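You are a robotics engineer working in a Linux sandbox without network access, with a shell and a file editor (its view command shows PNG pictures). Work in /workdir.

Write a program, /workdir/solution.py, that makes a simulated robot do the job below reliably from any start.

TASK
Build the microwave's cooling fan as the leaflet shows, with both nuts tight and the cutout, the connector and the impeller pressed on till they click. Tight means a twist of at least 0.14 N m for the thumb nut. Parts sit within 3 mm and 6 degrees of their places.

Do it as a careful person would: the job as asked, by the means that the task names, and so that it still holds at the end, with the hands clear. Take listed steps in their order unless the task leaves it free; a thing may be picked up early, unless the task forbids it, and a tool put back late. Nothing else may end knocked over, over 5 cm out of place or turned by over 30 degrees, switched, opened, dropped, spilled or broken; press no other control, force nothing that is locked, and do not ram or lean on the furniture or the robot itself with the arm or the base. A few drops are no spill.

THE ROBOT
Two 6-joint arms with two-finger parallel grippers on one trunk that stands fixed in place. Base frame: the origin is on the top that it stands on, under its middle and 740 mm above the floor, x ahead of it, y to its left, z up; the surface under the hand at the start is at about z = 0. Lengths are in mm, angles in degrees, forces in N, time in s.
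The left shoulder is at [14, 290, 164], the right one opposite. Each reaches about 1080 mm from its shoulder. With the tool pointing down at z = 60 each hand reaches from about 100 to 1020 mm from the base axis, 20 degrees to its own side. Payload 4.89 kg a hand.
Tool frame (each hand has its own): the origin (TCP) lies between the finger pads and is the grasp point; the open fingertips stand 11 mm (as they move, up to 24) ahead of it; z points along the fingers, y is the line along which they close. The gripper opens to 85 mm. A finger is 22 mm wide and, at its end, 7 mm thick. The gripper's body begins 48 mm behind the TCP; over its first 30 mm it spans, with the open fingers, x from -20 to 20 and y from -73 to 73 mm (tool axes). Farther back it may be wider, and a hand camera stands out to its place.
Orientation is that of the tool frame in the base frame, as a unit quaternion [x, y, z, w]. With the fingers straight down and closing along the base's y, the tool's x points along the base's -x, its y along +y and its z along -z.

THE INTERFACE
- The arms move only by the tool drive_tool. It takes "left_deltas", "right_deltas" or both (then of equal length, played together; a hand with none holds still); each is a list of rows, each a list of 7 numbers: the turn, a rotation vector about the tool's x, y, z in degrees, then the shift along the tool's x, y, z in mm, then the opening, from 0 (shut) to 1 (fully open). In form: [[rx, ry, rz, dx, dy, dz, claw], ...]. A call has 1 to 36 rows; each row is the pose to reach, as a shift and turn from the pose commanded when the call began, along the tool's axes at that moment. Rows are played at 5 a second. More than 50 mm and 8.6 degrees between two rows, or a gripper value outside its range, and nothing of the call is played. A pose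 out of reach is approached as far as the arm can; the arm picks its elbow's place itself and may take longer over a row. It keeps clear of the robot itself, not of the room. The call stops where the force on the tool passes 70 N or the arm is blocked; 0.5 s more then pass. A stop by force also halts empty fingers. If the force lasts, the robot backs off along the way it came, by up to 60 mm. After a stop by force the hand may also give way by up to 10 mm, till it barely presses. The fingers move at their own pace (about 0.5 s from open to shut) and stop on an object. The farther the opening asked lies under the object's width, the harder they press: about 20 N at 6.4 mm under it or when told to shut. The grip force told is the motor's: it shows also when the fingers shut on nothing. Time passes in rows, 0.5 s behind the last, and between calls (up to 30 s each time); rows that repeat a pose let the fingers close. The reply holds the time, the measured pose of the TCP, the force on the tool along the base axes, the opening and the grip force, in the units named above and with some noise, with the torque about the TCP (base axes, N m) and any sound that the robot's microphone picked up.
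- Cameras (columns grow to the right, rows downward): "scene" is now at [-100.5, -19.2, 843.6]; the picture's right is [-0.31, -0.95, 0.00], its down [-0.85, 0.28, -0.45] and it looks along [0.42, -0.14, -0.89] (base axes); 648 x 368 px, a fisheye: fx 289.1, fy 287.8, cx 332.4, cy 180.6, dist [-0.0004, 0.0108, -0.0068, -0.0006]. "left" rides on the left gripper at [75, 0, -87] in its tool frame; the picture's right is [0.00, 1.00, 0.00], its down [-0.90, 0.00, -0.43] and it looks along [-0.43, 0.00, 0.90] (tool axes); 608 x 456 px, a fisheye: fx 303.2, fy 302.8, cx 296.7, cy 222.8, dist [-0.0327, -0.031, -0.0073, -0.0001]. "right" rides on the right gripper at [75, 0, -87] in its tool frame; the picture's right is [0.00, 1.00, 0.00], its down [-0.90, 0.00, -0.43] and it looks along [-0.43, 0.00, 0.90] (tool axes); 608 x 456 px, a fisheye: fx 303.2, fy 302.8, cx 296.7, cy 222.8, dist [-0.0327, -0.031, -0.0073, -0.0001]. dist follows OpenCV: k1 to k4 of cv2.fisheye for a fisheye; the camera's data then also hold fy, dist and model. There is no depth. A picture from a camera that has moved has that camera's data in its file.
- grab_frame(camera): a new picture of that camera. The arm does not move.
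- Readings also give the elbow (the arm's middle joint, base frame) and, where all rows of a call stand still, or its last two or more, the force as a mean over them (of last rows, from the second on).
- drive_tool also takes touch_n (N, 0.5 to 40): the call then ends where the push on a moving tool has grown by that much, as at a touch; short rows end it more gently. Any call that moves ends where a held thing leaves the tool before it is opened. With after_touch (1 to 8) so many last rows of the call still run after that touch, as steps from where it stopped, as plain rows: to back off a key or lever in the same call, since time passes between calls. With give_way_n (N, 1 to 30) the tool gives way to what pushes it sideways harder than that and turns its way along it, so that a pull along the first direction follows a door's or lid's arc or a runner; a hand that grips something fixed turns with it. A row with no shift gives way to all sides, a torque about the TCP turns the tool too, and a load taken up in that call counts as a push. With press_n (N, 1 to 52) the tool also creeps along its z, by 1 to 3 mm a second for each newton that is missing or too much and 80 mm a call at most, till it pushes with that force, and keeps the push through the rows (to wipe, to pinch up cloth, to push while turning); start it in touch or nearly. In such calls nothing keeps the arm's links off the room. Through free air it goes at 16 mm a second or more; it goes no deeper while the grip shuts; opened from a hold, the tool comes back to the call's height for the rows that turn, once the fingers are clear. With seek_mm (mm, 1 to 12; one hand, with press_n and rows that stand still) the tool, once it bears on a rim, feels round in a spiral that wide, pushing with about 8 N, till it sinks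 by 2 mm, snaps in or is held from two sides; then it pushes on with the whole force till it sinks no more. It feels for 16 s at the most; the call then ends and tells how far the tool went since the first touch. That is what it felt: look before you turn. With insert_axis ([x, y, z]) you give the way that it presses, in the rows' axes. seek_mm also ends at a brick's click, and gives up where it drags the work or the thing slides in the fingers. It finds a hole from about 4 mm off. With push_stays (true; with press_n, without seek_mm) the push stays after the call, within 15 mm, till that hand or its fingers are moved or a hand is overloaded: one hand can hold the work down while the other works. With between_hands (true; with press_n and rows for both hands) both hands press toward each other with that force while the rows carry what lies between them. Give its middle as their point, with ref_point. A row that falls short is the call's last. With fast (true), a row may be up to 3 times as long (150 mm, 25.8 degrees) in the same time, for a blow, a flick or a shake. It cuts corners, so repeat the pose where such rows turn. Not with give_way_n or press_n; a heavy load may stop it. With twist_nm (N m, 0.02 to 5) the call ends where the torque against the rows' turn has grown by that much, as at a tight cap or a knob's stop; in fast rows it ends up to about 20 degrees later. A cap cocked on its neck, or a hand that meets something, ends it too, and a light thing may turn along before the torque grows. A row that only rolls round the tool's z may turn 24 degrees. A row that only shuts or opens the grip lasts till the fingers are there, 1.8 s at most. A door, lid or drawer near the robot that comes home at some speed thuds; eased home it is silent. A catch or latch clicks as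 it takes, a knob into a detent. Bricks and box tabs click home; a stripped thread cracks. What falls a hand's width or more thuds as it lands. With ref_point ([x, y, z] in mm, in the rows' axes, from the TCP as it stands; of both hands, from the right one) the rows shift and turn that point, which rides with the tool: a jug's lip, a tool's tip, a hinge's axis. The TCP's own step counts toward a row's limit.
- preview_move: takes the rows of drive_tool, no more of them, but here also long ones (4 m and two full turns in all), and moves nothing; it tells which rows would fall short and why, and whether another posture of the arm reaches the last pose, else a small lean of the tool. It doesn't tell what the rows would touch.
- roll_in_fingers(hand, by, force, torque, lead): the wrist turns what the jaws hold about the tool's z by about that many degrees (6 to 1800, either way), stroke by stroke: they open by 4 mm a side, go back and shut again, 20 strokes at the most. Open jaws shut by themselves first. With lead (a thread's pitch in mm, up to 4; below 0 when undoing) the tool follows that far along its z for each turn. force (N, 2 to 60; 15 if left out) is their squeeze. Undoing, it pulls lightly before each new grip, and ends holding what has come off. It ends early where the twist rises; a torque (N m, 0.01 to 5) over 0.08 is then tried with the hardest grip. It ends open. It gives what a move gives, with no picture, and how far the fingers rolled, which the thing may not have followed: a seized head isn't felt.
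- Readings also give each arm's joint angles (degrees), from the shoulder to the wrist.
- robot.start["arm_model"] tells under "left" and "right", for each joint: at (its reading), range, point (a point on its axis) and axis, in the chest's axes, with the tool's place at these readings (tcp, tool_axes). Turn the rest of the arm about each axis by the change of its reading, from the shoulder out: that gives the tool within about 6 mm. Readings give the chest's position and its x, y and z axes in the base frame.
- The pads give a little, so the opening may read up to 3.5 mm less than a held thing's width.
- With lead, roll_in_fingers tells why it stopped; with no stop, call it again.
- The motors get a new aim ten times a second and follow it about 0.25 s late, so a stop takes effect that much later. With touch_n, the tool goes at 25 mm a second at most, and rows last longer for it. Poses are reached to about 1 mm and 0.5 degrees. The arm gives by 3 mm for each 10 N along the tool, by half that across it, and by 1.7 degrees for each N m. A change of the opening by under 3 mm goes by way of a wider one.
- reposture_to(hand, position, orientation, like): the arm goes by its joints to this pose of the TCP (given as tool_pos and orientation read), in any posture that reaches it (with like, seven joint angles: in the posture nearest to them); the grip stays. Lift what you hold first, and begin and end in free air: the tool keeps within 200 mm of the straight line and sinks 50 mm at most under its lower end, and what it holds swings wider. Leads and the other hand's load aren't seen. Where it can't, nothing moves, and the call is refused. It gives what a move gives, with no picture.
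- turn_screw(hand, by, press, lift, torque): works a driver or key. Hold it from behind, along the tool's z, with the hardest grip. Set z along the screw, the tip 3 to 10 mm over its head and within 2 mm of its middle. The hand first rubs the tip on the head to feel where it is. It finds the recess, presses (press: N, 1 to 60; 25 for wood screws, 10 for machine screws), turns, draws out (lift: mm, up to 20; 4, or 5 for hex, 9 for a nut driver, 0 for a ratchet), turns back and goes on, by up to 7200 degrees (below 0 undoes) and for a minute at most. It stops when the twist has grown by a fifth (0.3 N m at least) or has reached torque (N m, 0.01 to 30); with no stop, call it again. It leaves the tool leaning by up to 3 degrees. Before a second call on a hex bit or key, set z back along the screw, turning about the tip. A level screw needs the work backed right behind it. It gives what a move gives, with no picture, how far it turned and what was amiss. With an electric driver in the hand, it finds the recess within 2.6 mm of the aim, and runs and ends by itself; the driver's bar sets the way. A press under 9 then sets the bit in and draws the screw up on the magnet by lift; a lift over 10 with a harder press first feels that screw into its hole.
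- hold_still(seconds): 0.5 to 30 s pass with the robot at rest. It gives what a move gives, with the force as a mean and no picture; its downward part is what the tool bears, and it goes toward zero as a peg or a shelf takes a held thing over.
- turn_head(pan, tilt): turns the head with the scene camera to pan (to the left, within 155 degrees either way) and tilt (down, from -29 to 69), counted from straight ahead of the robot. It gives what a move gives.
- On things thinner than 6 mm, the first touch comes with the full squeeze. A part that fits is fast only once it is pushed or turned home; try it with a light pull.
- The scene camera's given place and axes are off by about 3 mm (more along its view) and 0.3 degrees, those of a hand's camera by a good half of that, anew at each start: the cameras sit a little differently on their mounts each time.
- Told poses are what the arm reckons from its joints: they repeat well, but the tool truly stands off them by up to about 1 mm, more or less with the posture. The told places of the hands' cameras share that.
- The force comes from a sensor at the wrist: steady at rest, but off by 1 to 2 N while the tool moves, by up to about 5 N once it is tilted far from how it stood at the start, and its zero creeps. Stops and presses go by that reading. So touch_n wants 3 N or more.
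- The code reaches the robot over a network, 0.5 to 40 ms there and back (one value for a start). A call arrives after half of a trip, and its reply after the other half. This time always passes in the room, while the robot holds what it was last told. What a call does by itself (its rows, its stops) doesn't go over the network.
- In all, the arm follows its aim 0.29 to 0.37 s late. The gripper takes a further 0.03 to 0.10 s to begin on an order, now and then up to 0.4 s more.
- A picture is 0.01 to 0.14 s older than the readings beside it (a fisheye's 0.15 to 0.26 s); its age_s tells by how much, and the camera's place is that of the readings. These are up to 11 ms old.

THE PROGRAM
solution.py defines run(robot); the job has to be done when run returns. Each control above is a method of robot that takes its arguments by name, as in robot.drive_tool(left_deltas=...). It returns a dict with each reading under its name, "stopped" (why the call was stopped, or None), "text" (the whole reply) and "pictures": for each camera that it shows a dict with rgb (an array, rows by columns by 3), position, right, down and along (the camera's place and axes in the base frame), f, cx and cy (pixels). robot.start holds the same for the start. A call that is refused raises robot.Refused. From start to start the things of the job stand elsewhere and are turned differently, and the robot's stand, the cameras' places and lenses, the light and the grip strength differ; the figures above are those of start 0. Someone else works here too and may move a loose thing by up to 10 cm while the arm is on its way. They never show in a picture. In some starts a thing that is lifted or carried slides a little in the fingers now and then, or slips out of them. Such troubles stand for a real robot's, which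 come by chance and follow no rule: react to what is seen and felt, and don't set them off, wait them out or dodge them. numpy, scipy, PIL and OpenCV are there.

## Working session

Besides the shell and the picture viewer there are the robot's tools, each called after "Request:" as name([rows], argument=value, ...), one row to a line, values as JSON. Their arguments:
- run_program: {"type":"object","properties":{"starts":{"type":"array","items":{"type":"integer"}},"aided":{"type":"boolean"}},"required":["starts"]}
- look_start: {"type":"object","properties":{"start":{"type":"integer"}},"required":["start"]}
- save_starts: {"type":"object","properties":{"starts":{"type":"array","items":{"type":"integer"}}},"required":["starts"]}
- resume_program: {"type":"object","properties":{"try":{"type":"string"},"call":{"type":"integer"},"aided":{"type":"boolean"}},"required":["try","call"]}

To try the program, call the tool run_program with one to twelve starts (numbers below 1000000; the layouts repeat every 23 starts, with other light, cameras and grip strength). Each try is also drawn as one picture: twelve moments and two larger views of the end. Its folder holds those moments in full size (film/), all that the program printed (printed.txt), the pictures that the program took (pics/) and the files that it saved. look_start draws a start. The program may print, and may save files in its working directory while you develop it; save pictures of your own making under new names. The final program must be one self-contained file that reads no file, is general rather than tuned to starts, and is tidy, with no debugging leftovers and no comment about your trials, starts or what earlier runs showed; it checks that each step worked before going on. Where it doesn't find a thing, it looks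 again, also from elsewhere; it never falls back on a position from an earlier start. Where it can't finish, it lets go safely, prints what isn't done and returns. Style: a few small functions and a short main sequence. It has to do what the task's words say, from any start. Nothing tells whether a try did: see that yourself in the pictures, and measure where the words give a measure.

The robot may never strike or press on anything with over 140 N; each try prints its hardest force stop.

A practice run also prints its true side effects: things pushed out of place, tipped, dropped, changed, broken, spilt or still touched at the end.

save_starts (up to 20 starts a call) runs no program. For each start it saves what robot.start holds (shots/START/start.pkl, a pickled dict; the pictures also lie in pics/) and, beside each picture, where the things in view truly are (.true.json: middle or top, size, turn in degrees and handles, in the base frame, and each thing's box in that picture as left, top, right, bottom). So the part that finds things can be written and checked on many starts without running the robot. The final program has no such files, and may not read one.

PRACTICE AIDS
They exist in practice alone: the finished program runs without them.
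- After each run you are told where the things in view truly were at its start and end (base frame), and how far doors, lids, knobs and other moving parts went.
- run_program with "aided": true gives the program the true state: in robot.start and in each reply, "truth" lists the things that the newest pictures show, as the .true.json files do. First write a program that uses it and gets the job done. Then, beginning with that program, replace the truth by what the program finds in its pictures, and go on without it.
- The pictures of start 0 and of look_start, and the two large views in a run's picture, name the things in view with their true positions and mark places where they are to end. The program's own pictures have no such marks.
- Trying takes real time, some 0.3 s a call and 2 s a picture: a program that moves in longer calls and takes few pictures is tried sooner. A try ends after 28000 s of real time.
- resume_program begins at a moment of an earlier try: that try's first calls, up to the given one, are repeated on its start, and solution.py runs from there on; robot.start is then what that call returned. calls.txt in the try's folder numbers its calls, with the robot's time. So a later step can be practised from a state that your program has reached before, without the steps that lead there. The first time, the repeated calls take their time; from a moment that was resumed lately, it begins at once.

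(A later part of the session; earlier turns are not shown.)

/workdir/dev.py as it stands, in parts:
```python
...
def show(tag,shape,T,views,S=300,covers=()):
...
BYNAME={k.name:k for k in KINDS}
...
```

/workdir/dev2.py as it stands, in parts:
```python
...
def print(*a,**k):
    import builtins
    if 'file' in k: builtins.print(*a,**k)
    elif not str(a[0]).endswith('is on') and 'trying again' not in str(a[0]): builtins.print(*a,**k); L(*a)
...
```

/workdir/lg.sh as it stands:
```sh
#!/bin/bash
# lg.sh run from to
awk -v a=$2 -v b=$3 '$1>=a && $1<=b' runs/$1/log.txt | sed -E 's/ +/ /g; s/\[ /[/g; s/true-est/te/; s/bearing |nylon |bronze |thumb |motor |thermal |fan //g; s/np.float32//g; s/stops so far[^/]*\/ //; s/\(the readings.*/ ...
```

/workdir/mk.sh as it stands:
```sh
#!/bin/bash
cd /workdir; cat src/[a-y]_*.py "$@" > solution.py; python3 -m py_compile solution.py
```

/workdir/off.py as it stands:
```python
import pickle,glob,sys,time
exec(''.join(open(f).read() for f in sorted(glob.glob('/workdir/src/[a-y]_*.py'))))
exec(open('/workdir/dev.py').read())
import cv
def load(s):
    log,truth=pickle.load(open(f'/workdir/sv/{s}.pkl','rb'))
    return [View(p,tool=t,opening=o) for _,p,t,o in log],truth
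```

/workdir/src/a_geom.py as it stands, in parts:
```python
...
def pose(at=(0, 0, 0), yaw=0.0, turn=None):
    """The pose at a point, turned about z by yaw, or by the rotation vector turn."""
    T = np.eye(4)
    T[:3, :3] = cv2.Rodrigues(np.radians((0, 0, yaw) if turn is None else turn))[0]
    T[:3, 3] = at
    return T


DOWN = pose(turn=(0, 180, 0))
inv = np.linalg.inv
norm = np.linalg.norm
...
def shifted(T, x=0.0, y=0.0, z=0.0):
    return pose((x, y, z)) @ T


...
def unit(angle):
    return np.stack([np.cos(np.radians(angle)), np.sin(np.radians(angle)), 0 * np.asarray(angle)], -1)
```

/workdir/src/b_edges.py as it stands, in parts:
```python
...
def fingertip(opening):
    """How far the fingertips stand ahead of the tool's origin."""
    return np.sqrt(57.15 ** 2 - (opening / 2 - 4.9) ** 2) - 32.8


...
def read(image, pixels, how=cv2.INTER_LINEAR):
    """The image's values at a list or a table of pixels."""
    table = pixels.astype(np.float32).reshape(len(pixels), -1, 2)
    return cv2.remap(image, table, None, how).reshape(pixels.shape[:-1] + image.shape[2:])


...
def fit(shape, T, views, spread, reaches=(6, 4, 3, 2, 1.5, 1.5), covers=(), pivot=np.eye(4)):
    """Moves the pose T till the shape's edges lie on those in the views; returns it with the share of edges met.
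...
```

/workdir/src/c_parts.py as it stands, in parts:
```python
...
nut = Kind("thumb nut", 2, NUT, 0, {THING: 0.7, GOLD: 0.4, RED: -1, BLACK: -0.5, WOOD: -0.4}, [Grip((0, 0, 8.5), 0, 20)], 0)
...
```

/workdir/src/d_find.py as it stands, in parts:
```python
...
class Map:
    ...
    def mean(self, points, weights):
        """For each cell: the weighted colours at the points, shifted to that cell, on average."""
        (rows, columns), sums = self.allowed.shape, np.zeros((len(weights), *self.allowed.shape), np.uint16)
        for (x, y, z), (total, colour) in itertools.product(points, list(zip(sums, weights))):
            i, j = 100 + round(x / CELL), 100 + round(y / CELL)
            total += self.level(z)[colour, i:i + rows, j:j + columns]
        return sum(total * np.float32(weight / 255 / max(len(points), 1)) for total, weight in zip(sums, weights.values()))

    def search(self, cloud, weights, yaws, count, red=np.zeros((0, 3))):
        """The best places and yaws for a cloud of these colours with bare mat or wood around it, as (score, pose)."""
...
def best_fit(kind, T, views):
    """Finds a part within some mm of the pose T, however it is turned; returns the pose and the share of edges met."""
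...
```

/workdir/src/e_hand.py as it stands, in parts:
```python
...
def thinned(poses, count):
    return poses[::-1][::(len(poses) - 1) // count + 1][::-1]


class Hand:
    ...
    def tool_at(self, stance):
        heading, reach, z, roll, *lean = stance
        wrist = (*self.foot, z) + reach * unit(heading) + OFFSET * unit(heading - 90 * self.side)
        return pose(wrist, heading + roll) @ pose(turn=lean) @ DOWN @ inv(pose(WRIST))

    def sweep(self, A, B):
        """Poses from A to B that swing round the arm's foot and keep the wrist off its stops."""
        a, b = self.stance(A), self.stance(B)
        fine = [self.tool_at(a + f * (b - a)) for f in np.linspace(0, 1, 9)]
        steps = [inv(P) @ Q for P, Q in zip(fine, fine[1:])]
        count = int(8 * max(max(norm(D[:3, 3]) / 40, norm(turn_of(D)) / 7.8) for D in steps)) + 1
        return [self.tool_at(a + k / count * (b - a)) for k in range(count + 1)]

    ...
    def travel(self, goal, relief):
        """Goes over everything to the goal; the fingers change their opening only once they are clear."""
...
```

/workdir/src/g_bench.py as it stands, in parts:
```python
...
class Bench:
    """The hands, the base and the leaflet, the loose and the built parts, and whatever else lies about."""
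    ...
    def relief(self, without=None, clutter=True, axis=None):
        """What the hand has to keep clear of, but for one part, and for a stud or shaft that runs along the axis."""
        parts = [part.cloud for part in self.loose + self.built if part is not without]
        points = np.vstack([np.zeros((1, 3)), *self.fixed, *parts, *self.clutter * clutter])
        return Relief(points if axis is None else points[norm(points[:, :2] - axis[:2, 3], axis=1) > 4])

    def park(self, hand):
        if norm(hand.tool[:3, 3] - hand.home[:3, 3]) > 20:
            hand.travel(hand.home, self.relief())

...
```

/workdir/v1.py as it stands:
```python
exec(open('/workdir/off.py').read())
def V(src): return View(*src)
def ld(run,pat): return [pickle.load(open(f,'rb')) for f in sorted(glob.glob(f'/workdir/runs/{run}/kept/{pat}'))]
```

```bash
cd /workdir && grep '^0' runs/024_start2/pv.txt | head -8 | cut -c1-170; echo; grep -n 'nut' runs/024_start8/pv.txt | head -17 | cut -c1-170; echo; grep 'nut' runs/024_start3/pv.txt | sed -n '1,17p;33,40p' | cut -c1-170; echo; cat runs/02[34]_*/pv.txt | grep '^1' | awk '{gsub(/[][]/," "); if ($8<262) print}' | tr -s ' ' | cut -c1-100
```

```text
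0 l bridge [101. 299.  26.] [ -9. 229. 198.  -7.  -0.  45.  -0.] rt: row 15 (row 8: the arm would meet the robot's body; short by 9.0 mm and 3.0 degree
0 l bridge [ 99. 295.  26.] [-25. 256. 198. -12.  -0.  45.  -0.] rt: row 23 (row 19: the arm would meet the robot's body; short by 4.0 mm and 0.0 degre
0 l bridge [ 93. 297.  28.] [-35. 207. 238. -25.  -0.  30.  -0.] rt: row 18 (row 14: the arm would meet the robot's body; short by 14.0 mm and 37.0 deg
0 l bridge [ 93. 297.  28.] [-35. 207. 238. 155.   0. -30.  -0.] rt: row 16 (row 14: the arm would meet the robot's body; short by 26.0 mm and 0.0 degr
0 l bridge [ 96. 292.  26.] [-40. 271. 198. -20.  -0.  45.  -0.] rt: row 17 (row 17: the arm would meet the robot's body; short by 68.0 mm and 0.0 degr
0 l bridge [ 79. 296.  26.] [-89. 207. 198. -61.   0.  45.   0.] rt: row 32 (row 17: the arm would meet the robot's body; short by 32.0 mm and 0.0 degr
0 l bridge [101. 299.  26.] [ -8. 227. 198.  -7.  -0.  45.  -0.] rt: row 17 (row 8: the arm would meet the robot's body; short by 9.0 mm and 2.0 degree
0 l bridge [ 99. 295.  26.] [-24. 254. 198. -12.  -0.  45.  -0.] rt: row 20 (row 17: the arm would meet the robot's body; short by 23.0 mm and 0.0 degr

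12:1 r nut [ 136. -134.   33.] [ 48. 264. 275.  12.   0.   0.  -0.] 
13:0 r nut [  86. -308.   33.] [ 57. 251. 204.  33.   0.  45.   0.] ort: row 28 (row 19: the arm would meet the robot's body; short by 4.0 mm and 0.0 degr
14:0 r nut [  89. -308.   33.] [ 48. 254. 204.  27.   0.  45.   0.] ort: row 15 (row 11: the arm would meet the robot's body; short by 20.0 mm and 0.0 deg
15:0 r nut [  92. -309.   33.] [ 38. 251. 204.  22.  -0.  45.  -0.] ort: row 17 (row 12: the arm would meet the robot's body; short by 28.0 mm and 0.0 deg
16:0 r nut [  83. -308.   33.] [ 66. 244. 204.  39.   0.  45.   0.] ort: row 21 (row 18: the arm would meet the robot's body; short by 20.0 mm and 0.0 deg
17:0 r nut [  94. -311.   33.] [ 27. 243. 204.  18.  -0.  45.  -0.] ort: row 19 (row 12: the arm would meet the robot's body; short by 4.0 mm and 9.0 degr
18:0 r nut [  86. -308.   33.] [  57.  251.  204. -147.   -0.  -45.    0.] ort: row 24 (row 15: the arm would meet the robot's body; short by 4.0 mm and 0.0 degr
19:0 r nut [  89. -308.   33.] [  48.  254.  204. -153.   -0.  -45.    0.] ort: row 19 (row 15: the arm would meet the robot's body; short by 20.0 mm and 0.0 deg
20:0 r nut [  92. -309.   33.] [  38.  251.  204. -158.    0.  -45.   -0.] ort: row 21 (row 16: the arm would meet the robot's body; short by 28.0 mm and 0.0 deg
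21:0 r nut [  80. -309.   33.] [ 74. 232. 204.  46.   0.  45.   0.] ort: row 21 (row 18: the arm would meet the robot's body; short by 33.0 mm and 0.0 deg
22:0 r nut [  83. -308.   33.] [  66.  244.  204. -141.   -0.  -45.    0.] ort: row 16 (row 13: the arm would meet the robot's body; short by 20.0 mm and 0.0 deg
23:0 r nut [  96. -314.   33.] [ 16. 230. 204.  14.  -0.  45.  -0.] ort: row 21 (row 13: the arm would meet the robot's body; short by 12.0 mm and 26.0 de
24:0 r nut [  80. -309.   33.] [  74.  232.  204. -134.   -0.  -45.    0.] ort: row 14 (row 12: the arm would meet the robot's body; short by 33.0 mm and 0.0 deg
25:0 r nut [  97. -317.   33.] [  4. 212. 204.  11.  -0.  45.  -0.] ort: row 20 (row 12: the arm would meet the robot's body; short by 14.0 mm and 6.0 deg
26:0 r nut [  77. -311.   33.] [ 82. 214. 204.  53.   0.  45.   0.] ort: row 20 (row 17: the arm would meet the robot's body; short by 10.0 mm and 21.0 de
27:0 r nut [  77. -311.   33.] [  82.  214.  204. -127.   -0.  -45.    0.] ort: row 15 (row 11: the arm would meet the robot's body; short by 13.0 mm and 29.0 de
28:0 r nut [  85. -308.   33.] [ 57. 251. 204.  33.   0.  45.   0.] ort: row 15 (row 12: the arm would meet the robot's body; short by 8.0 mm and 0.0 degr

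1 r nut [ 273. -269.   33.] [  5. 224. 275.  55.   0.   0.  -0.] 
0 r nut [  80. -300.   33.] [ 50. 260. 204.  25.   0.  45.   0.] ort: row 27 (row 13: the arm would meet the robot's body; short by 38.0 mm and 0.0 deg
0 r nut [  77. -299.   33.] [ 60. 260. 204.  30.   0.  45.   0.] ort: row 27 (row 20: the arm would meet the robot's body; short by 38.0 mm and 0.0 deg
0 r nut [  83. -301.   33.] [ 40. 256. 204.  20.  -0.  45.  -0.] ort: row 27 (row 13: the arm would meet the robot's body; short by 4.0 mm and 0.0 degr
0 r nut [  73. -300.   33.] [ 69. 254. 204.  36.   0.  45.   0.] ort: row 25 (row 18: the arm would meet the robot's body; short by 3.0 mm and 0.0 degr
0 r nut [  85. -303.   33.] [ 30. 245. 204.  15.  -0.  45.  -0.] ort: row 29 (row 13: the arm would meet the robot's body; short by 19.0 mm and 0.0 deg
0 r nut [  70. -301.   33.] [ 77. 243. 204.  43.   0.  45.   0.] ort: row 21 (row 17: the arm would meet the robot's body; short by 17.0 mm and 0.0 deg
0 r nut [  87. -305.   33.] [ 19. 230. 204.  11.  -0.  45.  -0.] ort: row 19 (row 11: the arm would meet the robot's body; short by 4.0 mm and 1.0 degr
0 r nut [  80. -300.   33.] [  50.  260.  204. -155.   -0.  -45.    0.] ort: row 31 (row 17: the arm would meet the robot's body; short by 38.0 mm and 0.0 deg
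0 r nut [  77. -299.   33.] [  60.  260.  204. -150.   -0.  -45.    0.] ort: row 22 (row 16: the arm would meet the robot's body; short by 38.0 mm and 0.0 deg
0 r nut [  68. -303.   33.] [ 85. 227. 204.  50.   0.  45.   0.] ort: row 20 (row 17: the arm would meet the robot's body; short by 33.0 mm and 0.0 deg
0 r nut [  73. -300.   33.] [  69.  254.  204. -144.   -0.  -45.    0.] ort: row 18 (row 14: the arm would meet the robot's body; short by 3.0 mm and 0.0 degr
0 r nut [  70. -301.   33.] [  77.  243.  204. -137.   -0.  -45.    0.] ort: row 14 (row 12: the arm would meet the robot's body; short by 17.0 mm and 0.0 deg
0 r nut [  88. -308.   33.] [  6. 210. 204.   9.  -0.  45.  -0.] ort: row 22 (row 12: the arm would meet the robot's body; short by 22.0 mm and 9.0 deg
0 r nut [  66. -305.   33.] [ 93. 206. 204.  57.   0.  45.   0.] ort: row 20 (row 16: the arm would meet the robot's body; short by 11.0 mm and 23.0 de
0 r nut [  68. -303.   33.] [  85.  227.  204. -130.   -0.  -45.    0.] ort: row 15 (row 12: the arm would meet the robot's body; short by 33.0 mm and 0.0 deg
0 r nut [  66. -305.   33.] [  93.  206.  204. -123.   -0.  -45.    0.] ort: row 15 (row 11: the arm would meet the robot's body; short by 16.0 mm and 34.0 de
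0 r nut [  66. -305.   33.] [ 93. 206. 204.  57.   0.  45.   0.] ort: row 24 (row 13: the arm would meet the robot's body; short by 6.0 mm and 14.0 deg
0 r nut [  83. -301.   33.] [ 40. 255. 204.  20.   0.  45.   0.] ort: row 21 (row 17: the arm would meet the robot's body; short by 8.0 mm and 0.0 degr
0 r nut [  80. -300.   33.] [ 50. 260. 204.  25.   0.  45.   0.] ort: row 15 (row 14: the arm would meet the robot's body; short by 31.0 mm and 5.0 deg
0 r nut [  73. -300.   33.] [ 69. 254. 204.  36.   0.  45.   0.] ort: row 14 (row 12: the arm would meet the robot's body; short by 10.0 mm and 0.0 deg
0 r nut [  85. -303.   33.] [ 30. 245. 204.  15.   0.  45.   0.] ort: row 19 (row 14: the arm would meet the robot's body; short by 8.0 mm and 16.0 deg
0 r nut [  73. -300.   33.] [  69.  254.  204. -144.   -0.  -45.    0.] ort: row 18 (row 15: the arm would meet the robot's body; short by 10.0 mm and 0.0 deg
0 r nut [  76. -300.   33.] [ 60. 260. 204.  30.   0.  45.   0.] ort: row 14 (row 14: the arm would meet the robot's body; short by 78.0 mm and 0.0 deg
0 r nut [  76. -300.   33.] [  60.  260.  204. -150.   -0.  -45.    0.] ort: row 17 (row 17: the arm would meet the robot's body; short by 78.0 mm and 0.0 deg

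1 l bush 253. 318. 33. -0. 247. 267. -30. -0. 15. -0. 
1 r spacer 153. -209. 29. 44. 256. 263. 46. 0. 15. 0. 
1 l spacer 262. 319. 29. -3. 253. 263. -42. 0. 15. 0. 
1 l bridge 114. 288. 26. -65. 258. 198. -48. 0. 45. 0. 
1 l bush 211. 288. 33. -8. 226. 267. -22. 0. 15. 0. 
1 r nut 158. -257. 35. 23. 212. 268. 22. -0. 15. -0. 
1 r connector 328. -353. 31. -15. 242. 273. -114. 0. -0. -0. 
1 r impeller 231. -438. 66. -45. 251. 276. 11. -0. 30. -0. 
1 l stator 295. 414. 24. 35. 214. 265. 21. 1. 6. 0. 
1 l spacer 297. 309. 27. 6. 225. 269. -96. -0. 0. 0. 
1 l spacer 238. 292. 29. -10. 248. 263. -35. 0. 15. 0. 
1 l bridge 184. 241. 28. -26. 247. 261. -27. 0. 15. 0. 
1 l bridge 113. 277. 28. -51. 231. 238. -44. -0. 30. -0. 
1 r nut 273. -269. 33. 5. 224. 275. 55. 0. 0. -0. 
1 r cutout 138. -297. 34. 40. 220. 243. 48. -0. 30. -0. 
1 r nut 80. -300. 33. 50. 260. 204. -155. -0. -45. 0. 
1 l rotor 172. 172. 60. -36. 238. 302. -9. 0. 0. -0. 
1 l spacer 138. 229. 29. -36. 233. 263. -24. -0. 15. -0. 
1 l spacer 68. 247. 30. -67. 259. 239. -38. -0. 30. -0. 
1 l bridge 171. 349. 28. 6. 213. 238. -25. -0. 30. -0. 
1 l bush 146. 292. 33. -22. 239. 243. -23. 0. 30. 0. 
1 r nut 199. -285. 35. 9. 218. 268. 21. -0. 15. -0. 
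1 l spacer 224. 208. 27. -23. 233. 269. -52. 0. 0. 0. 
1 l rotor 248. 314. 62. 2. 243. 296. -17. 0. 15. 0. 
1 l spacer 118. 164. 27. -47. 226. 269. -43. -0. 0. 0. 
1 l spacer 146. 218. 29. -40. 248. 263. -35. 0. 15. 0. 
1 l bridge 77. 283. 28. -64. 213. 238. -47. -0. 30. -0. 
1 r nut 270. -408. 35. -27. 238. 268. 27. 0. 15. 0. 
1 r nut 102. -188. 35. 45. 257. 268. -0. 0. 15. 0. 
1 l spacer 324. 522. 27. 49. 250. 269. 26. -0. -0. 0. 
1 l rotor 168. 268. 62. -20. 210. 296. -25. -0. 15. -0. 
1 l spacer 309. 425. 29. 40. 254. 263. 20. -0. 15. -0. 
1 l bridge 191. 195. 26. -29. 224. 268. -105. -0. -0. -0. 
1 l bush 273. 410. 33. 27. 241. 267. -27. -0. 15. -0. 
1 r impeller 97. -211. 56. 48. 239. 290. 19. -0. 15. -0. 
1 l spacer 244. 212. 27. -20. 244. 269. -70. 0. -0. 0. 
1 l bridge 105. 195. 28. -51. 260. 261. -26. 0. 15. 0. 
1 l bush 270. 368. 33. 18. 243. 267. -18. 0. 15. 0. 
1 l stator 129. 195. 25. -44. 220. 266. -53. -0. 6. -0. 
1 l spacer 221. 212. 27. -22. 227. 269. -68. 0. 0. -0. 
1 l spacer 152. 325. 30. -14. 215. 239. -31. -0. 30. -0. 
1 r bridge 197. -234. 28. 12. 233. 261. -18. -0. 15. -0. 
1 l bush 328. 339. 31. 12. 246. 273. -12. 0. -0. 0. 
1 r nut 45. -231. 35. 62. 214. 268. 28. 0. 15. 0. 
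1 r cutout 158. -151. 31. 42. 253. 273. -5. -0. 0. -0. 
1 r impeller 239. -300. 56. 14. 249. 286. -14. -17. 7. -1. 
```

```bash
cd /workdir && python3 -c "
import pickle
st=pickle.load(open('shots/0/start.pkl','rb'))
import numpy as np
for k,v in st['arm_model']['right'].items(): print(k,np.round(v,2).tolist())
print(st.keys())
"; ./lg.sh 024_start3 439 470 200; ./lg.sh 024_start9 444 500 200
```

```text
at [-0.32, -9.5, 0.0, 94.69, 85.21, 89.99, -0.34]
range [[-170.0, 170.0], [-95.0, 112.0], [0.0, 0.0], [2.0, 164.0], [-66.0, 273.0], [-170.0, 170.0], [-175.0, 175.0]]
point [[60.0, -420.0, 0.0], [60.8, -282.0, 0.0], [60.8, -282.0, 0.0], [-10.1, -412.6, 419.2], [380.5, -414.8, 452.1], [381.2, -287.8, 452.1], [481.2, -288.4, 352.2]]
axis [[0.0, 0.0, 1.0], [0.01, 1.0, 0.0], [0.0, 0.0, 0.0], [0.01, 1.0, 0.0], [-0.01, -1.0, 0.0], [-1.0, 0.01, -0.0], [0.0, 0.0, -1.0]]
 439 728 near [77. -312. 8.] [('nut', '[76.4 -311.7 -0. ] y0 t0.0', np.float64(1.51), 'te [0.6 -0.3 0.5] tilt 0')] TRUTH [('nut', [77.0, -312.0, 8.0], 0)]
 439 728 plan 0s none
 448 728 PV {"r:robot's body": 8}
 448 728 plan 0s nut 25.4 right w 20 33 [79.6 -300. 33.3] y-105 t45.0 | [213.9 129.5 33.3] y60 t45.0
 455 738 seen [76.4 -313.8 0. ] y-0 t0.0 d [-0.1 -2.1 0. ] sh 0.58 0.43 te [0.6 1.8 0.5] tilt 0
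 458 743 shut 20.1 [79. -302.3 33.1] y-105 t45.2
 459 744 > right hand out of reach, approached as far as the arm can: row 2 (row 2: the arm would meet the robot's body; short by 9.0 mm and 0.0 degrees)
 468 744 TROUBLE there is no free spot for a nut
 444 808 confirm True 0.64 [0.8 -0.2] te [0.7 -0.8 0.5] tilt 0 dyaw -1
 444 808 ===== the cutout
 445 808 plan 0s cutout 7.2 right w 18 31 [158.3 -151.1 31.2] y37 t0.0 | [334.6 -108.6 95.2] y90 t0.0
 452 818 seen [159.4 -151.3 0. ] y130 t0.0 d [1.1 -0.2 0. ] sh 0.87 0.87 te [0.6 -0.7 0.5] tilt 0 dyaw 0
 455 823 shut 18.0 [160.4 -151.3 31.4] y40 t0.5
 459 827 sight d [0.4 -0.8 -0. ] [0. 0.1 0.3] sh 0.59 base [0.2 0.2] te [0.4 0.2 -3.6] tilt 0 dyaw 1
 462 830 lower [-0.1 -0.4 7.3]
 463 832 press 7 [-0.1 -0.1 -1.1] [-0.1, -5.5, 2.3] None
 464 833 > the right went: [0.3, -0.7, -0.8] / heard: snap / stopped in row 3 (right hand): sank
 464 833 press 7 [0.4 -0.6 -2.3] [0.0, -0.5, 1.3] snap
 465 835 > heard: pop
 467 836 sight d [0.4 0.5 -0. ] [-0. 0.2 0.1] sh 0.60 base [0.1 0.2] te [0.4 0.3 -3.9] tilt 0 dyaw 0
 470 838 lower [-0. -0.8 7.5]
 471 840 press 7 [0. -0.3 -2.8] [-0.5, -2.6, 1.9] None
 472 841 > the right went: [0.0, -0.5, -0.8] / heard: snap / stopped in row 3 (right hand): sank
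 472 841 press 7 [0.3 -0.4 -1.1] [0.4, -0.9, 1.4] snap
 473 843 > heard: pop
 475 844 sight d [0.2 0.2 -0. ] [-0. 0. -0.2] sh 0.57 base [0. 0.1] te [0.7 0.6 -3.2] tilt 0 dyaw 0
 478 847 lower [0.5 -0.1 7.6]
 479 848 press 7 [0.2 -0.5 -0.4] [-1.1, -3.7, 6.6] None
 480 852 > the right went: [-0.6, -1.0, -3.5] / heard: snap / stopped in row 3 (right hand): sank
 480 852 press 7 [-0.7 -0.9 -3.2] [0.1, -0.4, 0.8] snap
 481 853 > heard: pop
 481 853 TROUBLE the cutout does not go on
 484 857 lower [0.3 0.2 3.7]
 486 860 setdown cutout [220. 40. 0.] y-30 t0.0
 487 860 plan 0s cutout 7.4 right w 18 31 [220. 40. 31.2] y60 t0.0 | [334.6 -108.6 95.2] y90 t0.0
 494 868 seen [220.8 41. 0. ] y-30 t0.0 d [0.8 1. 0. ] sh 0.83 0.93 te [0.2 -1. 0.5] tilt 0 dyaw -0
 497 873 shut 18.0 [220.4 41.1 30.8] y60 t0.0Traceback (most recent call last):
  File "<string>", line 5, in <module>
    for k,v in st['arm_model']['right'].items(): print(k,np.round(v,2).tolist())
                                                         ~~~~~~~~^^^^^
    return _wrapfunc(a, 'round', decimals=decimals, out=out)
    return _wrapit(obj, method, *args, **kwds)
    result = getattr(arr, method)(*args, **kwds)
numpy._core._exceptions._UFuncOutputCastingError: Cannot cast ufunc 'multiply' output from dtype('float64') to dtype('bool') with casting rule 'same_kind'
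```

```bash
cd /workdir && for s in 0 1 2 3 4 5 6 8 9 10; do echo -n "$s: "; grep sight runs/024_start$s/log.txt | sed -E 's/.*sh ([0-9.]+) .*true-est \[ *([^]]*)\] tilt ([0-9]+).*/\1:\2:t\3/' | tr -s ' ' | tr '\n' '|' ; echo; done
```

```text
0: 0.63:0.4 0.9 -0.1:t0|0.68:-0.2 1.1 -0.2:t1|0.48:-0.8 -0.5 0.9:t2|0.51:-0. 1.2 -0.2:t0|
1: 0.62:-0.1 -1.1 0.3:t0|0.63:0.9 -1.9 0.3:t1|0.61:0.3 -0.4 0.1:t0|0.64:-0.9 -0.3 0.6:t0|0.60:-0.4 -1. 1.1:t1|0.68:0.6 -2. -0.2:t1|0.75:0.4 -1.3 0.3:t0|0.62:-1. -0.8 0.1:t0|0.64:-1. -0.8 0.2:t0|0.69:-0.5 -0.5 -0.9:t3|0.53:-0.5 -1.5 0.2:t3|0.44:0.4 -1.2 -0.3:t1|0.55:-0.8 0.1 0.6:t1|0.75:0.9 0. 0.7:t1|0.69:-0.6 -2.5 -0. :t0|0.78:-9.7 3.9 0.4:t1|
2: 0.60:-0.5 -0.2 -0.2:t0|0.45:-0.9 0.9 0.5:t1|0.52:-0.3 0.2 -0.4:t1|0.51:-0.7 -0.2 0.4:t0|0.63:-0.4 0.6 0. :t0|0.41:-0.6 0.3 -0.7:t2|0.52:-1.1 -0.1 0.2:t0|0.56:-1.6 0.1 0.8:t0|
3: 0.59:0.9 -0.4 0. :t0|0.72:0.8 0.7 0.6:t1|0.64:-0.8 0.3 0.6:t0|0.73:-0.2 0.9 -0.7:t0|0.62:0.4 -0.5 0.6:t0|0.53:-0.7 1.5 -0.4:t2|0.64:-0.4 -0. -0.1:t1|0.58:-0.4 0.2 -0.4:t0|0.59:0. -0.2 -0.9:t1|0.53:0.1 -0.3 0.5:t0|0.36:0.5 0.6 0.5:t0|
4: 0.64:-0.3 -1.3 0.4:t0|0.51:-0.5 0.4 0.3:t1|0.62:0.2 0.2 0.4:t0|0.62:-0.4 1. 0.5:t0|0.58:-0.5 0.2 1.9:t0|0.52:-0.5 0.4 0.3:t1|0.54:-0.3 -0.3 -0.4:t0|0.54:-0.1 0.5 0.5:t0|0.68:-0.9 -0.9 -0.1:t0|0.76:-1.2 -1.1 0.3:t0|0.50:-0.3 -0.2 0.3:t0|0.44:0.5 1.4 0. :t0|0.59:-0.6 -0. 0.8:t0|0.67:1.4 0.8 1.4:t1|0.73:-2.3 1.6 0.3:t0|0.67:0.4 1.1 0.9:t1|
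5: 0.63:-0.2 -0.9 -0.1:t0|0.69:-0. -1.1 0.3:t1|0.60:-0.3 -1.3 -0. :t0|0.60:-0. -0.5 0.2:t0|0.43:-0. -0.3 -0.6:t2|0.36:0.4 -0.5 -0.6:t5|0.75:1. -1.1 -0.1:t1|0.55:0.6 -0.3 0.7:t0|0.70:0.2 -0.5 0.8:t1|0.63:0.3 0. 1. :t0|0.67:-0.1 -0.1 0.5:t1|0.47:-0.1 0.1 0.6:t1|0.47:0.2 -0.1 -0.2:t0|0.53:-1.5 -0.5 0.3:t2|0.61:-0.9 -0.7 0.6:t0|0.75:-2.7 0. 0.2:t0|0.78:-0. 9.4 -0.5:t2|
6: 0.63:-0.2 0.1 -0.2:t1|0.66:-0.5 0.9 0.2:t1|0.68:-0.5 -1.3 0.1:t0|0.69:-0.9 1. 0.2:t0|0.71:-0.7 0. -0.3:t1|0.39:0.1 0.9 -0.1:t2|0.70:-0.7 -0.2 0. :t0|0.62:-0.9 0.4 0.7:t1|0.63:-0.6 -0.1 0.3:t0|0.74:-1. -0.3 0.5:t0|0.42:-0.1 -0.3 0.3:t0|0.39:0. 0.3 0.4:t0|0.56:-1.5 0.5 1.1:t0|0.40:1.1 1.5 0.8:t1|0.76:-1.7 -0.6 0.1:t0|0.74:-0.9 0.5 -0.6:t0|
8: 0.66:-0.3 1.3 -0.2:t0|0.61:0.4 1.1 0.1:t0|0.59:-0.6 1. -0.1:t0|0.71:-0.3 0.5 -0.5:t0|0.70:0.5 1.1 0.9:t0|0.62:-1.3 0.2 -0.2:t1|0.65:-0.2 1. 0.5:t0|0.72:-0.8 0.6 0. :t0|0.67:-0.7 1.4 -0.1:t0|0.69:-0.4 0.1 0.4:t0|0.38:-0.4 1.5 0.6:t0|
9: 0.64:-0. -0.4 -0.1:t1|0.62:0.5 -1.3 0.6:t0|0.49:0.3 -1.2 -0.1:t0|0.65:1.1 0.9 0.3:t0|0.71:1.7 -1. 0. :t0|0.70:0.2 -1.6 0. :t0|0.59:1. 0.8 0.5:t0|0.57:0.2 0.8 -0.1:t0|0.68:-0.2 -1.6 0.6:t0|0.62:0.7 -0.1 -0.1:t1|0.49:0.1 -0.8 -0.4:t2|0.44:0.1 -0.1 0.2:t1|0.54:-0.7 -0.2 0.5:t1|0.59:0.4 0.2 -3.6:t0|0.60:0.4 0.3 -3.9:t0|0.57:0.7 0.6 -3.2:t0|0.56:0.3 -0.8 1. :t0|0.76:-3.1 0.6 0.2:t1|0.78:0.7 -1.2 0.4:t1|
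10: 0.64:0.4 -0.5 0. :t0|0.62:-0.9 0.2 -0.1:t0|0.69:-1.1 0.1 0.6:t1|0.58:-0.2 -0.1 -0.8:t0|0.71:-1. -0.2 0.5:t1|
```

```bash
cd /workdir
cat > p1.py <<'EOF'
import re,time
def run(robot):
    b=Bench(robot); rel=b.relief()
    for h in b.hands: b.park(h)
    h=b.hands[1]
    h.travel(h.tool_at([50,420,400,0,0,20,0]),rel)
    def probe(az,lean,dl,z,flip,op):
        h.aim=op
        def at(r): return pose((*(h.foot+r*unit(az)[:2]),z),az+dl)@pose(turn=(0,lean,0))@pose(yaw=180*flip)@DOWN
        path=thinned(h.sweep(h.tool,at(280)),12)+[at(r) for r in (240,200,160,120,80)]
        rows=h.rows(path)
        for last, turn in zip(rows[:, :3], rows[1:, :3]):
            if norm(turn - last) > 180: turn *= 1 - 360 / norm(turn)
        t=robot.preview_move(right_deltas=rows.tolist())['text']
        m=re.search(r'\(row (\d+): ([^;]*); short by ([\d.]+)',t)
        if not m: return 'ok'
        k=int(m.group(1))-1
        return '%.0f%s'%(norm(path[k][:2,3]-h.foot)+float(m.group(3)),'' if 'body' in m.group(2) else m.group(2)[-8:])
    t0=time.time()
    for lean in (0,15,30,45,60):
        for z in (28,50,90):
            print('lean',lean,'z',z,[probe(75,lean,dl,z,0,33) for dl in ((-45,-20,0,15,30,50,70) if lean else (0,90))],flush=True)
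    print('flip',[probe(75,45,dl,28,1,33) for dl in (-20,0,15,30)],'open',[probe(75,45,dl,28,0,80) for dl in (0,15)],'az',[probe(az,45,15,28,0,33) for az in (0,40,90,110)],time.time()-t0)
EOF
./mk.sh p1.py
```

```text
(no output)
```

Request:
run_program(starts=[8], aided=true)

```text
start 8: the program ran to its end; ended at 14 s after 103 calls; force stops 0; side effects: none; picture: runs/025_start8/film.png
truly, at the start (base frame, mm): stator middle [169.0, 151.0, 17.0], turned -4.0 degrees; rotor middle [333.0, 260.0, 48.0], turned -120.0 degrees; bearing bridge middle [166.0, 64.0, 4.0], turned -2.0 degrees; bronze bush middle [266.0, 368.0, 6.0], turned 21.0 degrees; bearing bridge middle [104.0, 198.0, 4.0], turned 103.0 degrees; bronze bush middle [161.0, 19.0, 6.0], turned 117.0 degrees; nylon spacer middle [177.0, -59.0, 6.0], turned -142.0 degrees; nylon spacer middle [244.0, 213.0, 6.0], turned -12.0 degrees; nylon spacer middle [274.0, 199.0, 6.0], turned 174.0 degrees; nylon spacer middle [504.0, 80.0, 6.0], turned 156.0 degrees; fan shroud middle [230.0, -515.0, 52.0], turned 43.0 degrees; thermal cutout middle [410.0, -405.0, 9.0], turned -27.0 degrees; motor connector middle [351.0, -248.0, 9.0], turned -131.0 degrees; impeller middle [421.0, -26.0, 20.0], turned 95.0 degrees; leaflet middle [640.0, -51.0, 133.0], turned -89.0 degrees; motor lead middle [409.0, -221.0, 5.0]
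truly, at the end (base frame, mm): stator middle [169.0, 151.0, 17.0], turned -4.0 degrees; rotor middle [333.0, 260.0, 48.0], turned -120.0 degrees; bearing bridge middle [166.0, 64.0, 4.0], turned -2.0 degrees; bronze bush middle [266.0, 368.0, 6.0], turned 21.0 degrees; bearing bridge middle [104.0, 198.0, 4.0], turned 103.0 degrees; bronze bush middle [161.0, 19.0, 6.0], turned 117.0 degrees; nylon spacer middle [177.0, -59.0, 6.0], turned -142.0 degrees; nylon spacer middle [244.0, 213.0, 6.0], turned -12.0 degrees; nylon spacer middle [274.0, 199.0, 6.0], turned 174.0 degrees; nylon spacer middle [504.0, 80.0, 6.0], turned 156.0 degrees; fan shroud middle [230.0, -515.0, 52.0], turned 43.0 degrees; thumb nut middle [85.0, -319.0, 8.0], turned 95.0 degrees; thumb nut middle [136.0, -134.0, 8.0], turned 67.0 degrees; thermal cutout middle [410.0, -405.0, 9.0], turned -27.0 degrees; motor connector middle [351.0, -248.0, 9.0], turned -131.0 degrees; impeller middle [421.0, -26.0, 20.0], turned 95.0 degrees
lean 0 z 28 ['250', '250']
lean 0 z 50 ['229', '229']
lean 0 z 90 ['195', '193']
lean 15 z 28 ['208', '189', '173', '178', '186', '204', '226']
lean 15 z 50 ['206', '187', '160', '157', '166', '184', '208']
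lean 15 z 90 ['197', '178', '161', '166', '169', '168', '169']
lean 30 z 28 ['176', '143', '123', '123', '127', '154', '194']
lean 30 z 50 ['177', '144', '125', '124', '131', '141', '175']
lean 30 z 90 ['165', '134', '135', '135', '133', '130', '144']
lean 45 z 28 ['144', '123', '106', '115', '127', '284', '274']
lean 45 z 50 ['146', '129', '111', '120', '131', '279', '300']
lean 45 z 90 ['133', '116', '113', '110', '119', '133', '292']
lean 60 z 28 ['145', '126', '109', '119', '130', '278', '284']
lean 60 z 50 ['145', '127', '110', '120', '131', '292', '280']
lean 60 z 90 ['136', '115', '99', '109', '121', '286', '274']
flip ['123', '106', '115', '127'] open ['106', '115'] az ['105', '117', '292', '321'] 28.493497371673584
```

```bash
cd /workdir && cat > w1.py <<'EOF'
import cv2,numpy as np,sys
ims=[cv2.imread(f) for f in sys.argv[2:]]
h=max(i.shape[0] for i in ims); ims=[np.pad(i,((0,h-i.shape[0]),(0,0),(0,0))) for i in ims]
n=int(sys.argv[1]); rows=[np.hstack(ims[k:k+n]) for k in range(0,len(ims),n)]; w=max(r.shape[1] for r in rows)
cv2.imwrite('v/w.png',np.vstack([np.pad(r,((0,0),(0,w-r.shape[1]),(0,0))) for r in rows]))
EOF
python3 - <<'EOF'
exec(open('/workdir/v1.py').read())
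ims=[]
for run,pat,k in (('024_start0','0183_seen*',None),('024_start10','*seen*',4)):
    x=ld(run,pat); x=x[0] if k is None else [y for y in x if y[1]=='stator'][0]
    for s in x[0]: ims.append(cv2.resize(s[0]['rgb'][60:400,100:500][::-1,::-1,::-1],None,fx=1.2,fy=1.2))
cv2.imwrite('v/w.png',np.vstack([np.hstack(ims[:2]),np.hstack(ims[2:])]))
EOF
./lg.sh 024_start10 150 192 | grep -v '>' | tail -8; ./lg.sh 024_start5 148 190 | grep -v '>' | head -12
```

```text
 164 288 lower [0.5 0.3 0.2]
 172 297 confirm True 0.79 [0.3 -0.3] te [0.2 -0.9 -0. ] tilt 0
 172 297 ===== the stator
 173 297 plan 0s stator 16.4 left w 76 85 [347.2 115.6 33.8] y-135 t13.2 | [313. -20.2 56.8] y-0 t0.0
 179 305 seen [359.6 131.9 19. ] y-134 t14.0 d [1. 0.2 -0.1] sh 0.75 0.70 te [-1.3 0.2 1.2] tilt 14 dyaw 0
 182 311 shut 76.0 [348.8 115.6 33.4] y-135 t13.7
 186 318 sight d [-1.5 1.4 0. ] [-0.1 -0.2 0.4] sh 0.71 base [0.3 0.4] te [-1. -0.2 0.5] tilt 1 dyaw 1
 189 323 lower [0.6 0.5 -0.2]
 148 260 confirm True 0.53 [0.2 0.3] te [0.7 -0.5 0. ] tilt 0
 148 260 ===== the stator
 150 266 plan 0s stator 14.8 right w 76 85 [175.2 -75.9 30.2] y61 t9.9 | [312.4 -119.5 56.8] y180 t0.0
 157 279 seen [186.7 -60. 15.9] y-119 t8.2 d [0.1 0.2 0.8] sh 0.73 0.73 te [-0.1 -1.1 -0.5] tilt 9 dyaw 0
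 160 286 shut 76.2 [175.4 -75.5 31.1] y61 t8.3
 164 293 TROUBLE a stator has slid in the fingers
 167 300 lower [1.8 -0.9 12.6]
 169 303 setdown stator [485.9 -275. -1.3] y150 t10.0
 170 303 plan 0s stator 16.1 right w 76 85 [473.1 -267.5 18.4] y-30 t10.0 | [312.4 -119.5 56.8] y180 t0.0
 176 311 seen [486.1 -273. 4. ] y150 t9.5 d [0.2 1.9 5.3] sh 0.69 0.68 te [-0.9 -0.6 0.5] tilt 10 dyaw -0
 179 317 shut 76.2 [473.2 -265.9 23.7] y-30 t9.5
 183 326 sight d [1.1 -0.7 0.3] [-0. 0.8 1. ] sh 0.43 base [0.4 -0.5] te [-0. -0.3 -0.6] tilt 2 dyaw 1
```

View /workdir/v/w.png

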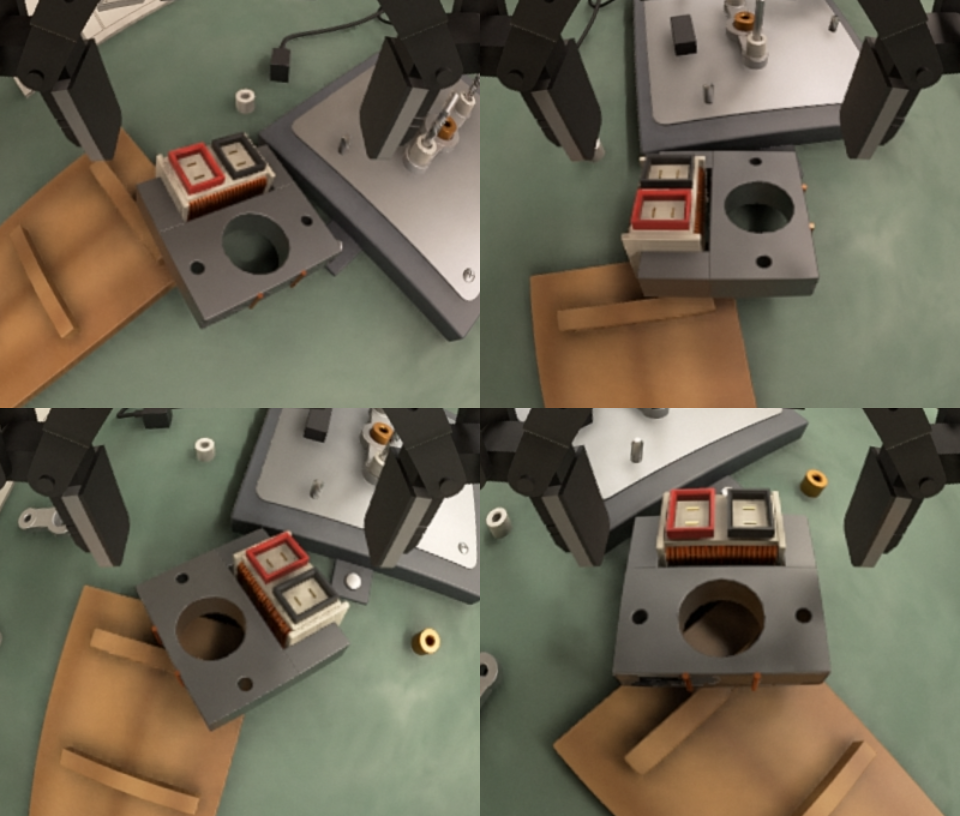

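```bash
cd /workdir && ./lg.sh 024_start5 176 205 | cut -c1-200; ls runs/024_start5/pics | grep -v json | sed -n '40,64p' | tr '\n' ' '; sed -n '158,172p' runs/024_start5/calls.txt | cut -c1-150
```

```text
 176 311 seen [486.1 -273. 4. ] y150 t9.5 d [0.2 1.9 5.3] sh 0.69 0.68 te [-0.9 -0.6 0.5] tilt 10 dyaw -0
 179 317 shut 76.2 [473.2 -265.9 23.7] y-30 t9.5
 183 326 sight d [1.1 -0.7 0.3] [-0. 0.8 1. ] sh 0.43 base [0.4 -0.5] te [-0. -0.3 -0.6] tilt 2 dyaw 1
 186 330 lower [-0.2 0.2 30.6]
 187 331 press 7 [0.1 0. -0.2] [-0.1, -1.7, 3.5] None
 188 341 > the right went: [-0.3, 1.0, -23.7] / stopped in row 3 (right hand): sank
 188 341 press 7 [-0.4 0.8 -23.9] [-0.8, 0.5, -5.1] None
 191 343 sight d [-0.4 -0.1 -0.2] [-0.1 -0.8 -0.1] sh 0.36 base [0.3 -0.1] te [0.4 -0.5 -0.6] tilt 5 dyaw -0
 194 346 lower [0.3 0.4 8.8]
 195 347 press 7 [0.2 -0.2 -3.2] [-0.7, -0.4, -3.4] None
 196 355 > the right went: [-0.1, 0.5, -1.5] / stopped in row 3 (right hand): sank
 196 355 press 7 [-0.1 0.6 -5. ] [0.8, -0.7, -2.4] None
 200 358 confirm True 0.72 [-0.6 0.4] te [-0.5 0.6 0.3] tilt 0 dyaw -0
 200 358 ===== the rotor
 202 366 plan 0s rotor 14.7 left w 14.6 27.6 [248.2 313.6 61.8] y-15 t15.0 | [294.4 -116.6 83.8] y90 t15.0
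193_right.png 203_right.png 206_right.png 214_right.png 223_right.png 232_right.png 239_left.png 242_left.png 250_left.png 257_left.png 261_left.png 264_left.png 272_left.png 279_left.png 284_left.png 288_left.png 295_left.png 302_left.png 309_left.png 312_left.png 327_left.png 330_left.png 337_left.png 344_left.png 350_left.png 158 282.0 s drive_tool
159 284.9 s drive_tool
160 286.2 s drive_tool
161 287.3 s drive_tool
162 291.6 s drive_tool
163 292.6 s hold_still
164 292.7 s grab_frame
165 292.8 s preview_move
166 299.3 s drive_tool
167 300.4 s drive_tool
168 301.8 s drive_tool
169 303.1 s drive_tool
170 303.1 s preview_move
171 305.9 s drive_tool
172 306.9 s hold_still
```

```bash
cd /workdir && ls runs/024_start5/pics | grep -v json | tr '\n' ' ' | cut -c1-600; ls runs/024_start5/fits | sed -n '12,20p' | tr '\n' ' '
```

```text
000_left.png 000_right.png 000_scene.png 005_left.png 009_left.png 012_left.png 016_left.png 020_left.png 025_right.png 029_right.png 032_right.png 036_right.png 040_right.png 045_right.png 049_right.png 053_right.png 056_right.png 062_left.png 066_left.png 069_left.png 073_left.png 081_right.png 084_right.png 092_right.png 100_right.png 106_right.png 110_right.png 118_right.png 125_right.png 131_right.png 134_right.png 142_right.png 150_right.png 157_left.png 160_left.png 168_left.png 175_left.png 182_right.png 185_right.png 193_right.png 203_right.png 206_right.png 214_right.png 223_right.pn
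012_put.png 013_seen.png 014_seen.png 015_held.png 016_held.png 017_put.png 018_seen.png 019_held.png 020_put.png 
```

```bash
cd /workdir && python3 - <<'EOF'
import cv2,numpy as np
ims=[cv2.imread(f'runs/024_start5/pics/{n}_right.png')[::-1,::-1] for n in ('185','193','214','223')]
ims=[i[40:400,70:540] for i in ims]
cv2.imwrite('v/w.png',np.vstack([np.hstack(ims[:2]),np.hstack(ims[2:])]))
EOF
```

```text
(no output)
```

View /workdir/v/w.png

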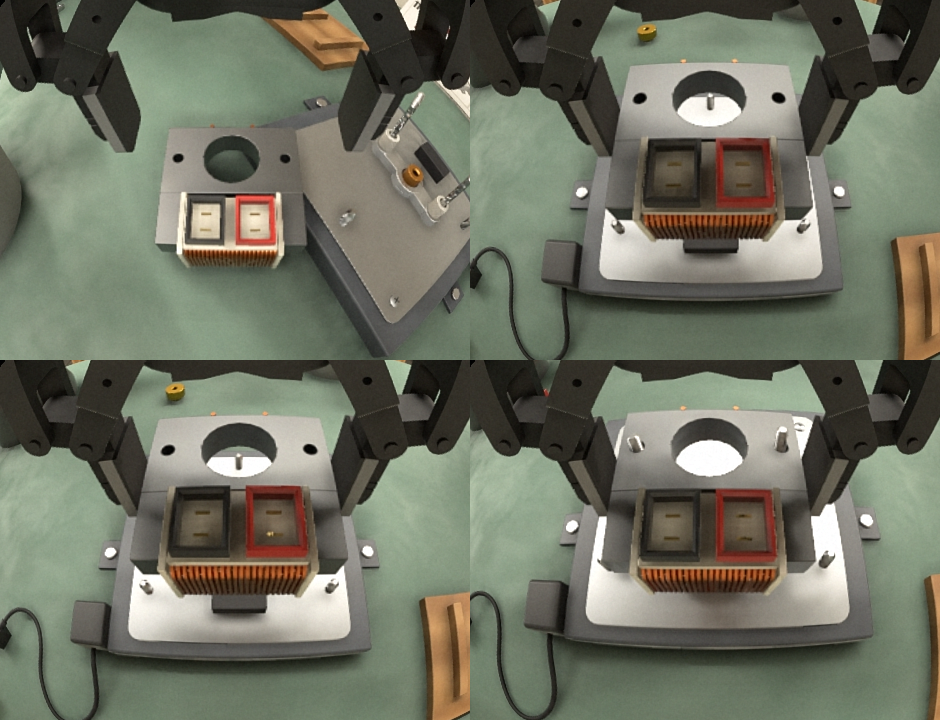

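```bash
cd /workdir && cat > e13.py <<'EOF'
exec(open('/workdir/v1.py').read())
out=[]
for run in sorted(glob.glob('runs/02[34]_*')):
    for f in sorted(glob.glob(run+'/kept/*held*')):
        src,name,b,base,built,truth=pickle.load(open(f,'rb')); v=V(src); k=BYNAME[name]; tool=src[2]
        pivot=inv(b)@pose((0,0,fingertip(src[3])-4)); spread=(1.5,1,0.1,0.5,1,2*bool(k.period))
        rows=[]
        for d in range(-8,9,1):
            T0=shifted(tool@b,z=-d); T,s=fit(k.shape,T0,[v],spread,pivot=pivot)
            rows.append([d,s,*((inv(tool)@T@pivot)-(inv(tool)@T0@pivot))[:2,3]])
        out.append((run[5:],f[-13:-9],name,np.array(rows)))
pickle.dump(out,open('ds/slide.pkl','wb'))
EOF
OMP_NUM_THREADS=1 timeout 570 python3 e13.py; python3 - <<'EOF'
import pickle,numpy as np,collections
np.set_printoptions(precision=2,suppress=True,linewidth=170)
o=pickle.load(open('/workdir/ds/slide.pkl','rb')); by=collections.defaultdict(list)
for r,n,k,a in o: by[k].append(a)
for k,a in by.items():
    a=np.array(a); print(k,len(a)); print(' share',a[:,::2,1].mean(0),' dx',np.median(a[:,::2,2],0),'sd0 %.2f'%a[:,8,2].std())
for r,n,k,a in o:
    if r=='024_start9' and k=='thermal cutout': print(n,a[8:,1],a[8:,2])
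EOF
```

```text
bearing bridge 28
 share [0.31 0.35 0.42 0.54 0.6  0.57 0.45 0.42 0.37]  dx [ 0.05  0.32  0.48  0.8  -0.09 -0.8  -0.51 -0.22 -0.18] sd0 0.69
bronze bush 42
 share [0.33 0.37 0.45 0.52 0.59 0.56 0.46 0.42 0.42]  dx [ 0.41  0.24  0.7   0.66 -0.11 -1.09  0.03  0.31  0.19] sd0 0.66
nylon spacer 52
 share [0.29 0.35 0.41 0.57 0.62 0.58 0.44 0.43 0.44]  dx [-0.09  0.57  0.03  0.76 -0.17 -1.05 -0.02 -0.15  0.15] sd0 0.50
stator 18
 share [0.35 0.36 0.42 0.48 0.58 0.45 0.38 0.37 0.36]  dx [ 0.5   0.46  0.26 -0.08 -0.39 -0.23 -0.49 -0.26  0.27] sd0 0.80
rotor 11
 share [0.4  0.43 0.56 0.59 0.6  0.6  0.5  0.39 0.38]  dx [ 0.1   0.66  1.45  0.56 -0.36 -1.12 -1.46  0.13  0.42] sd0 0.39
thumb nut 16
 share [0.37 0.35 0.48 0.53 0.44 0.4  0.37 0.36 0.42]  dx [ 0.14 -0.93  1.63  0.6  -0.14 -0.84 -1.61  0.88  0.98] sd0 0.38
motor connector 7
 share [0.3  0.45 0.49 0.55 0.58 0.47 0.34 0.3  0.33]  dx [ 0.31  0.95  0.31 -0.04 -0.82 -1.01  0.1  -0.08  0.33] sd0 0.96
thermal cutout 10
 share [0.2  0.37 0.52 0.63 0.61 0.69 0.54 0.44 0.43]  dx [ 0.35  1.37  0.96  0.55 -0.15 -1.26 -1.16  0.46  1.09] sd0 0.75
impeller 7
 share [0.27 0.32 0.4  0.54 0.74 0.6  0.4  0.31 0.26]  dx [ 0.17  0.9   0.64  0.74 -0.13 -1.16 -1.41 -1.04 -1.  ] sd0 0.69
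fan shroud 7
 share [0.44 0.47 0.56 0.7  0.76 0.63 0.53 0.46 0.43]  dx [-0.4  -0.51 -0.28 -0.16 -0.36 -0.63 -0.79 -0.71 -0.38] sd0 0.61
0459 [0.59 0.57 0.53 0.5  0.58 0.73 0.62 0.15 0.22] [ 0.43 -0.16  0.31 -0.41 -1.15 -2.01 -2.81 -0.21  0.01]
0467 [0.6  0.57 0.6  0.56 0.66 0.77 0.7  0.46 0.53] [ 0.38 -0.22  0.31 -0.43 -1.16 -2.07 -2.84  1.42  0.9 ]
0475 [0.57 0.57 0.6  0.54 0.54 0.78 0.5  0.43 0.46] [ 0.15 -0.44  0.15 -0.57 -1.3  -2.14  1.68  1.16  0.64]
0501 [0.55 0.78 0.76 0.64 0.19 0.16 0.27 0.24 0.46] [-0.83 -1.65 -2.52 -3.27  0.53  0.62  1.42  0.89  2.43]
```

```bash
cd /workdir && python3 - <<'EOF'
exec(open('/workdir/v1.py').read())
os.system('rm -rf fits')
n=0
for run in ('024_start1','024_start3','024_start6','024_start9'):
    for src,name,b,base,built,truth in ld(run,'*held*'):
        if name=='thumb nut':
            v=V(src); k=nut; tool=src[2]; pivot=inv(b)@pose((0,0,fingertip(src[3])-4))
            T,s=fit(k.shape,tool@b,[v],(1.5,1,.1,.5,1,0),pivot=pivot); show('n %.2f'%s,k.shape,T,[v],300); break
for run in ('024_start1','024_start6'):
    for srcs,name,T0,truth in ld(run,'*seen*'):
        if name=='thumb nut':
            vs=[V(s) for s in srcs]; T,s=best_fit(nut,T0,vs); show('n %.2f'%s,nut.shape,T,vs,300); break
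EOF
python3 - <<'EOF'
import cv2,glob,numpy as np
f=[cv2.imread(x) for x in sorted(glob.glob('/workdir/fits/*'))]
cv2.imwrite('/workdir/v/w.png',np.vstack([np.hstack(f[:4]),np.hstack(f[4:])]))
EOF
```

```text
(no output)
```

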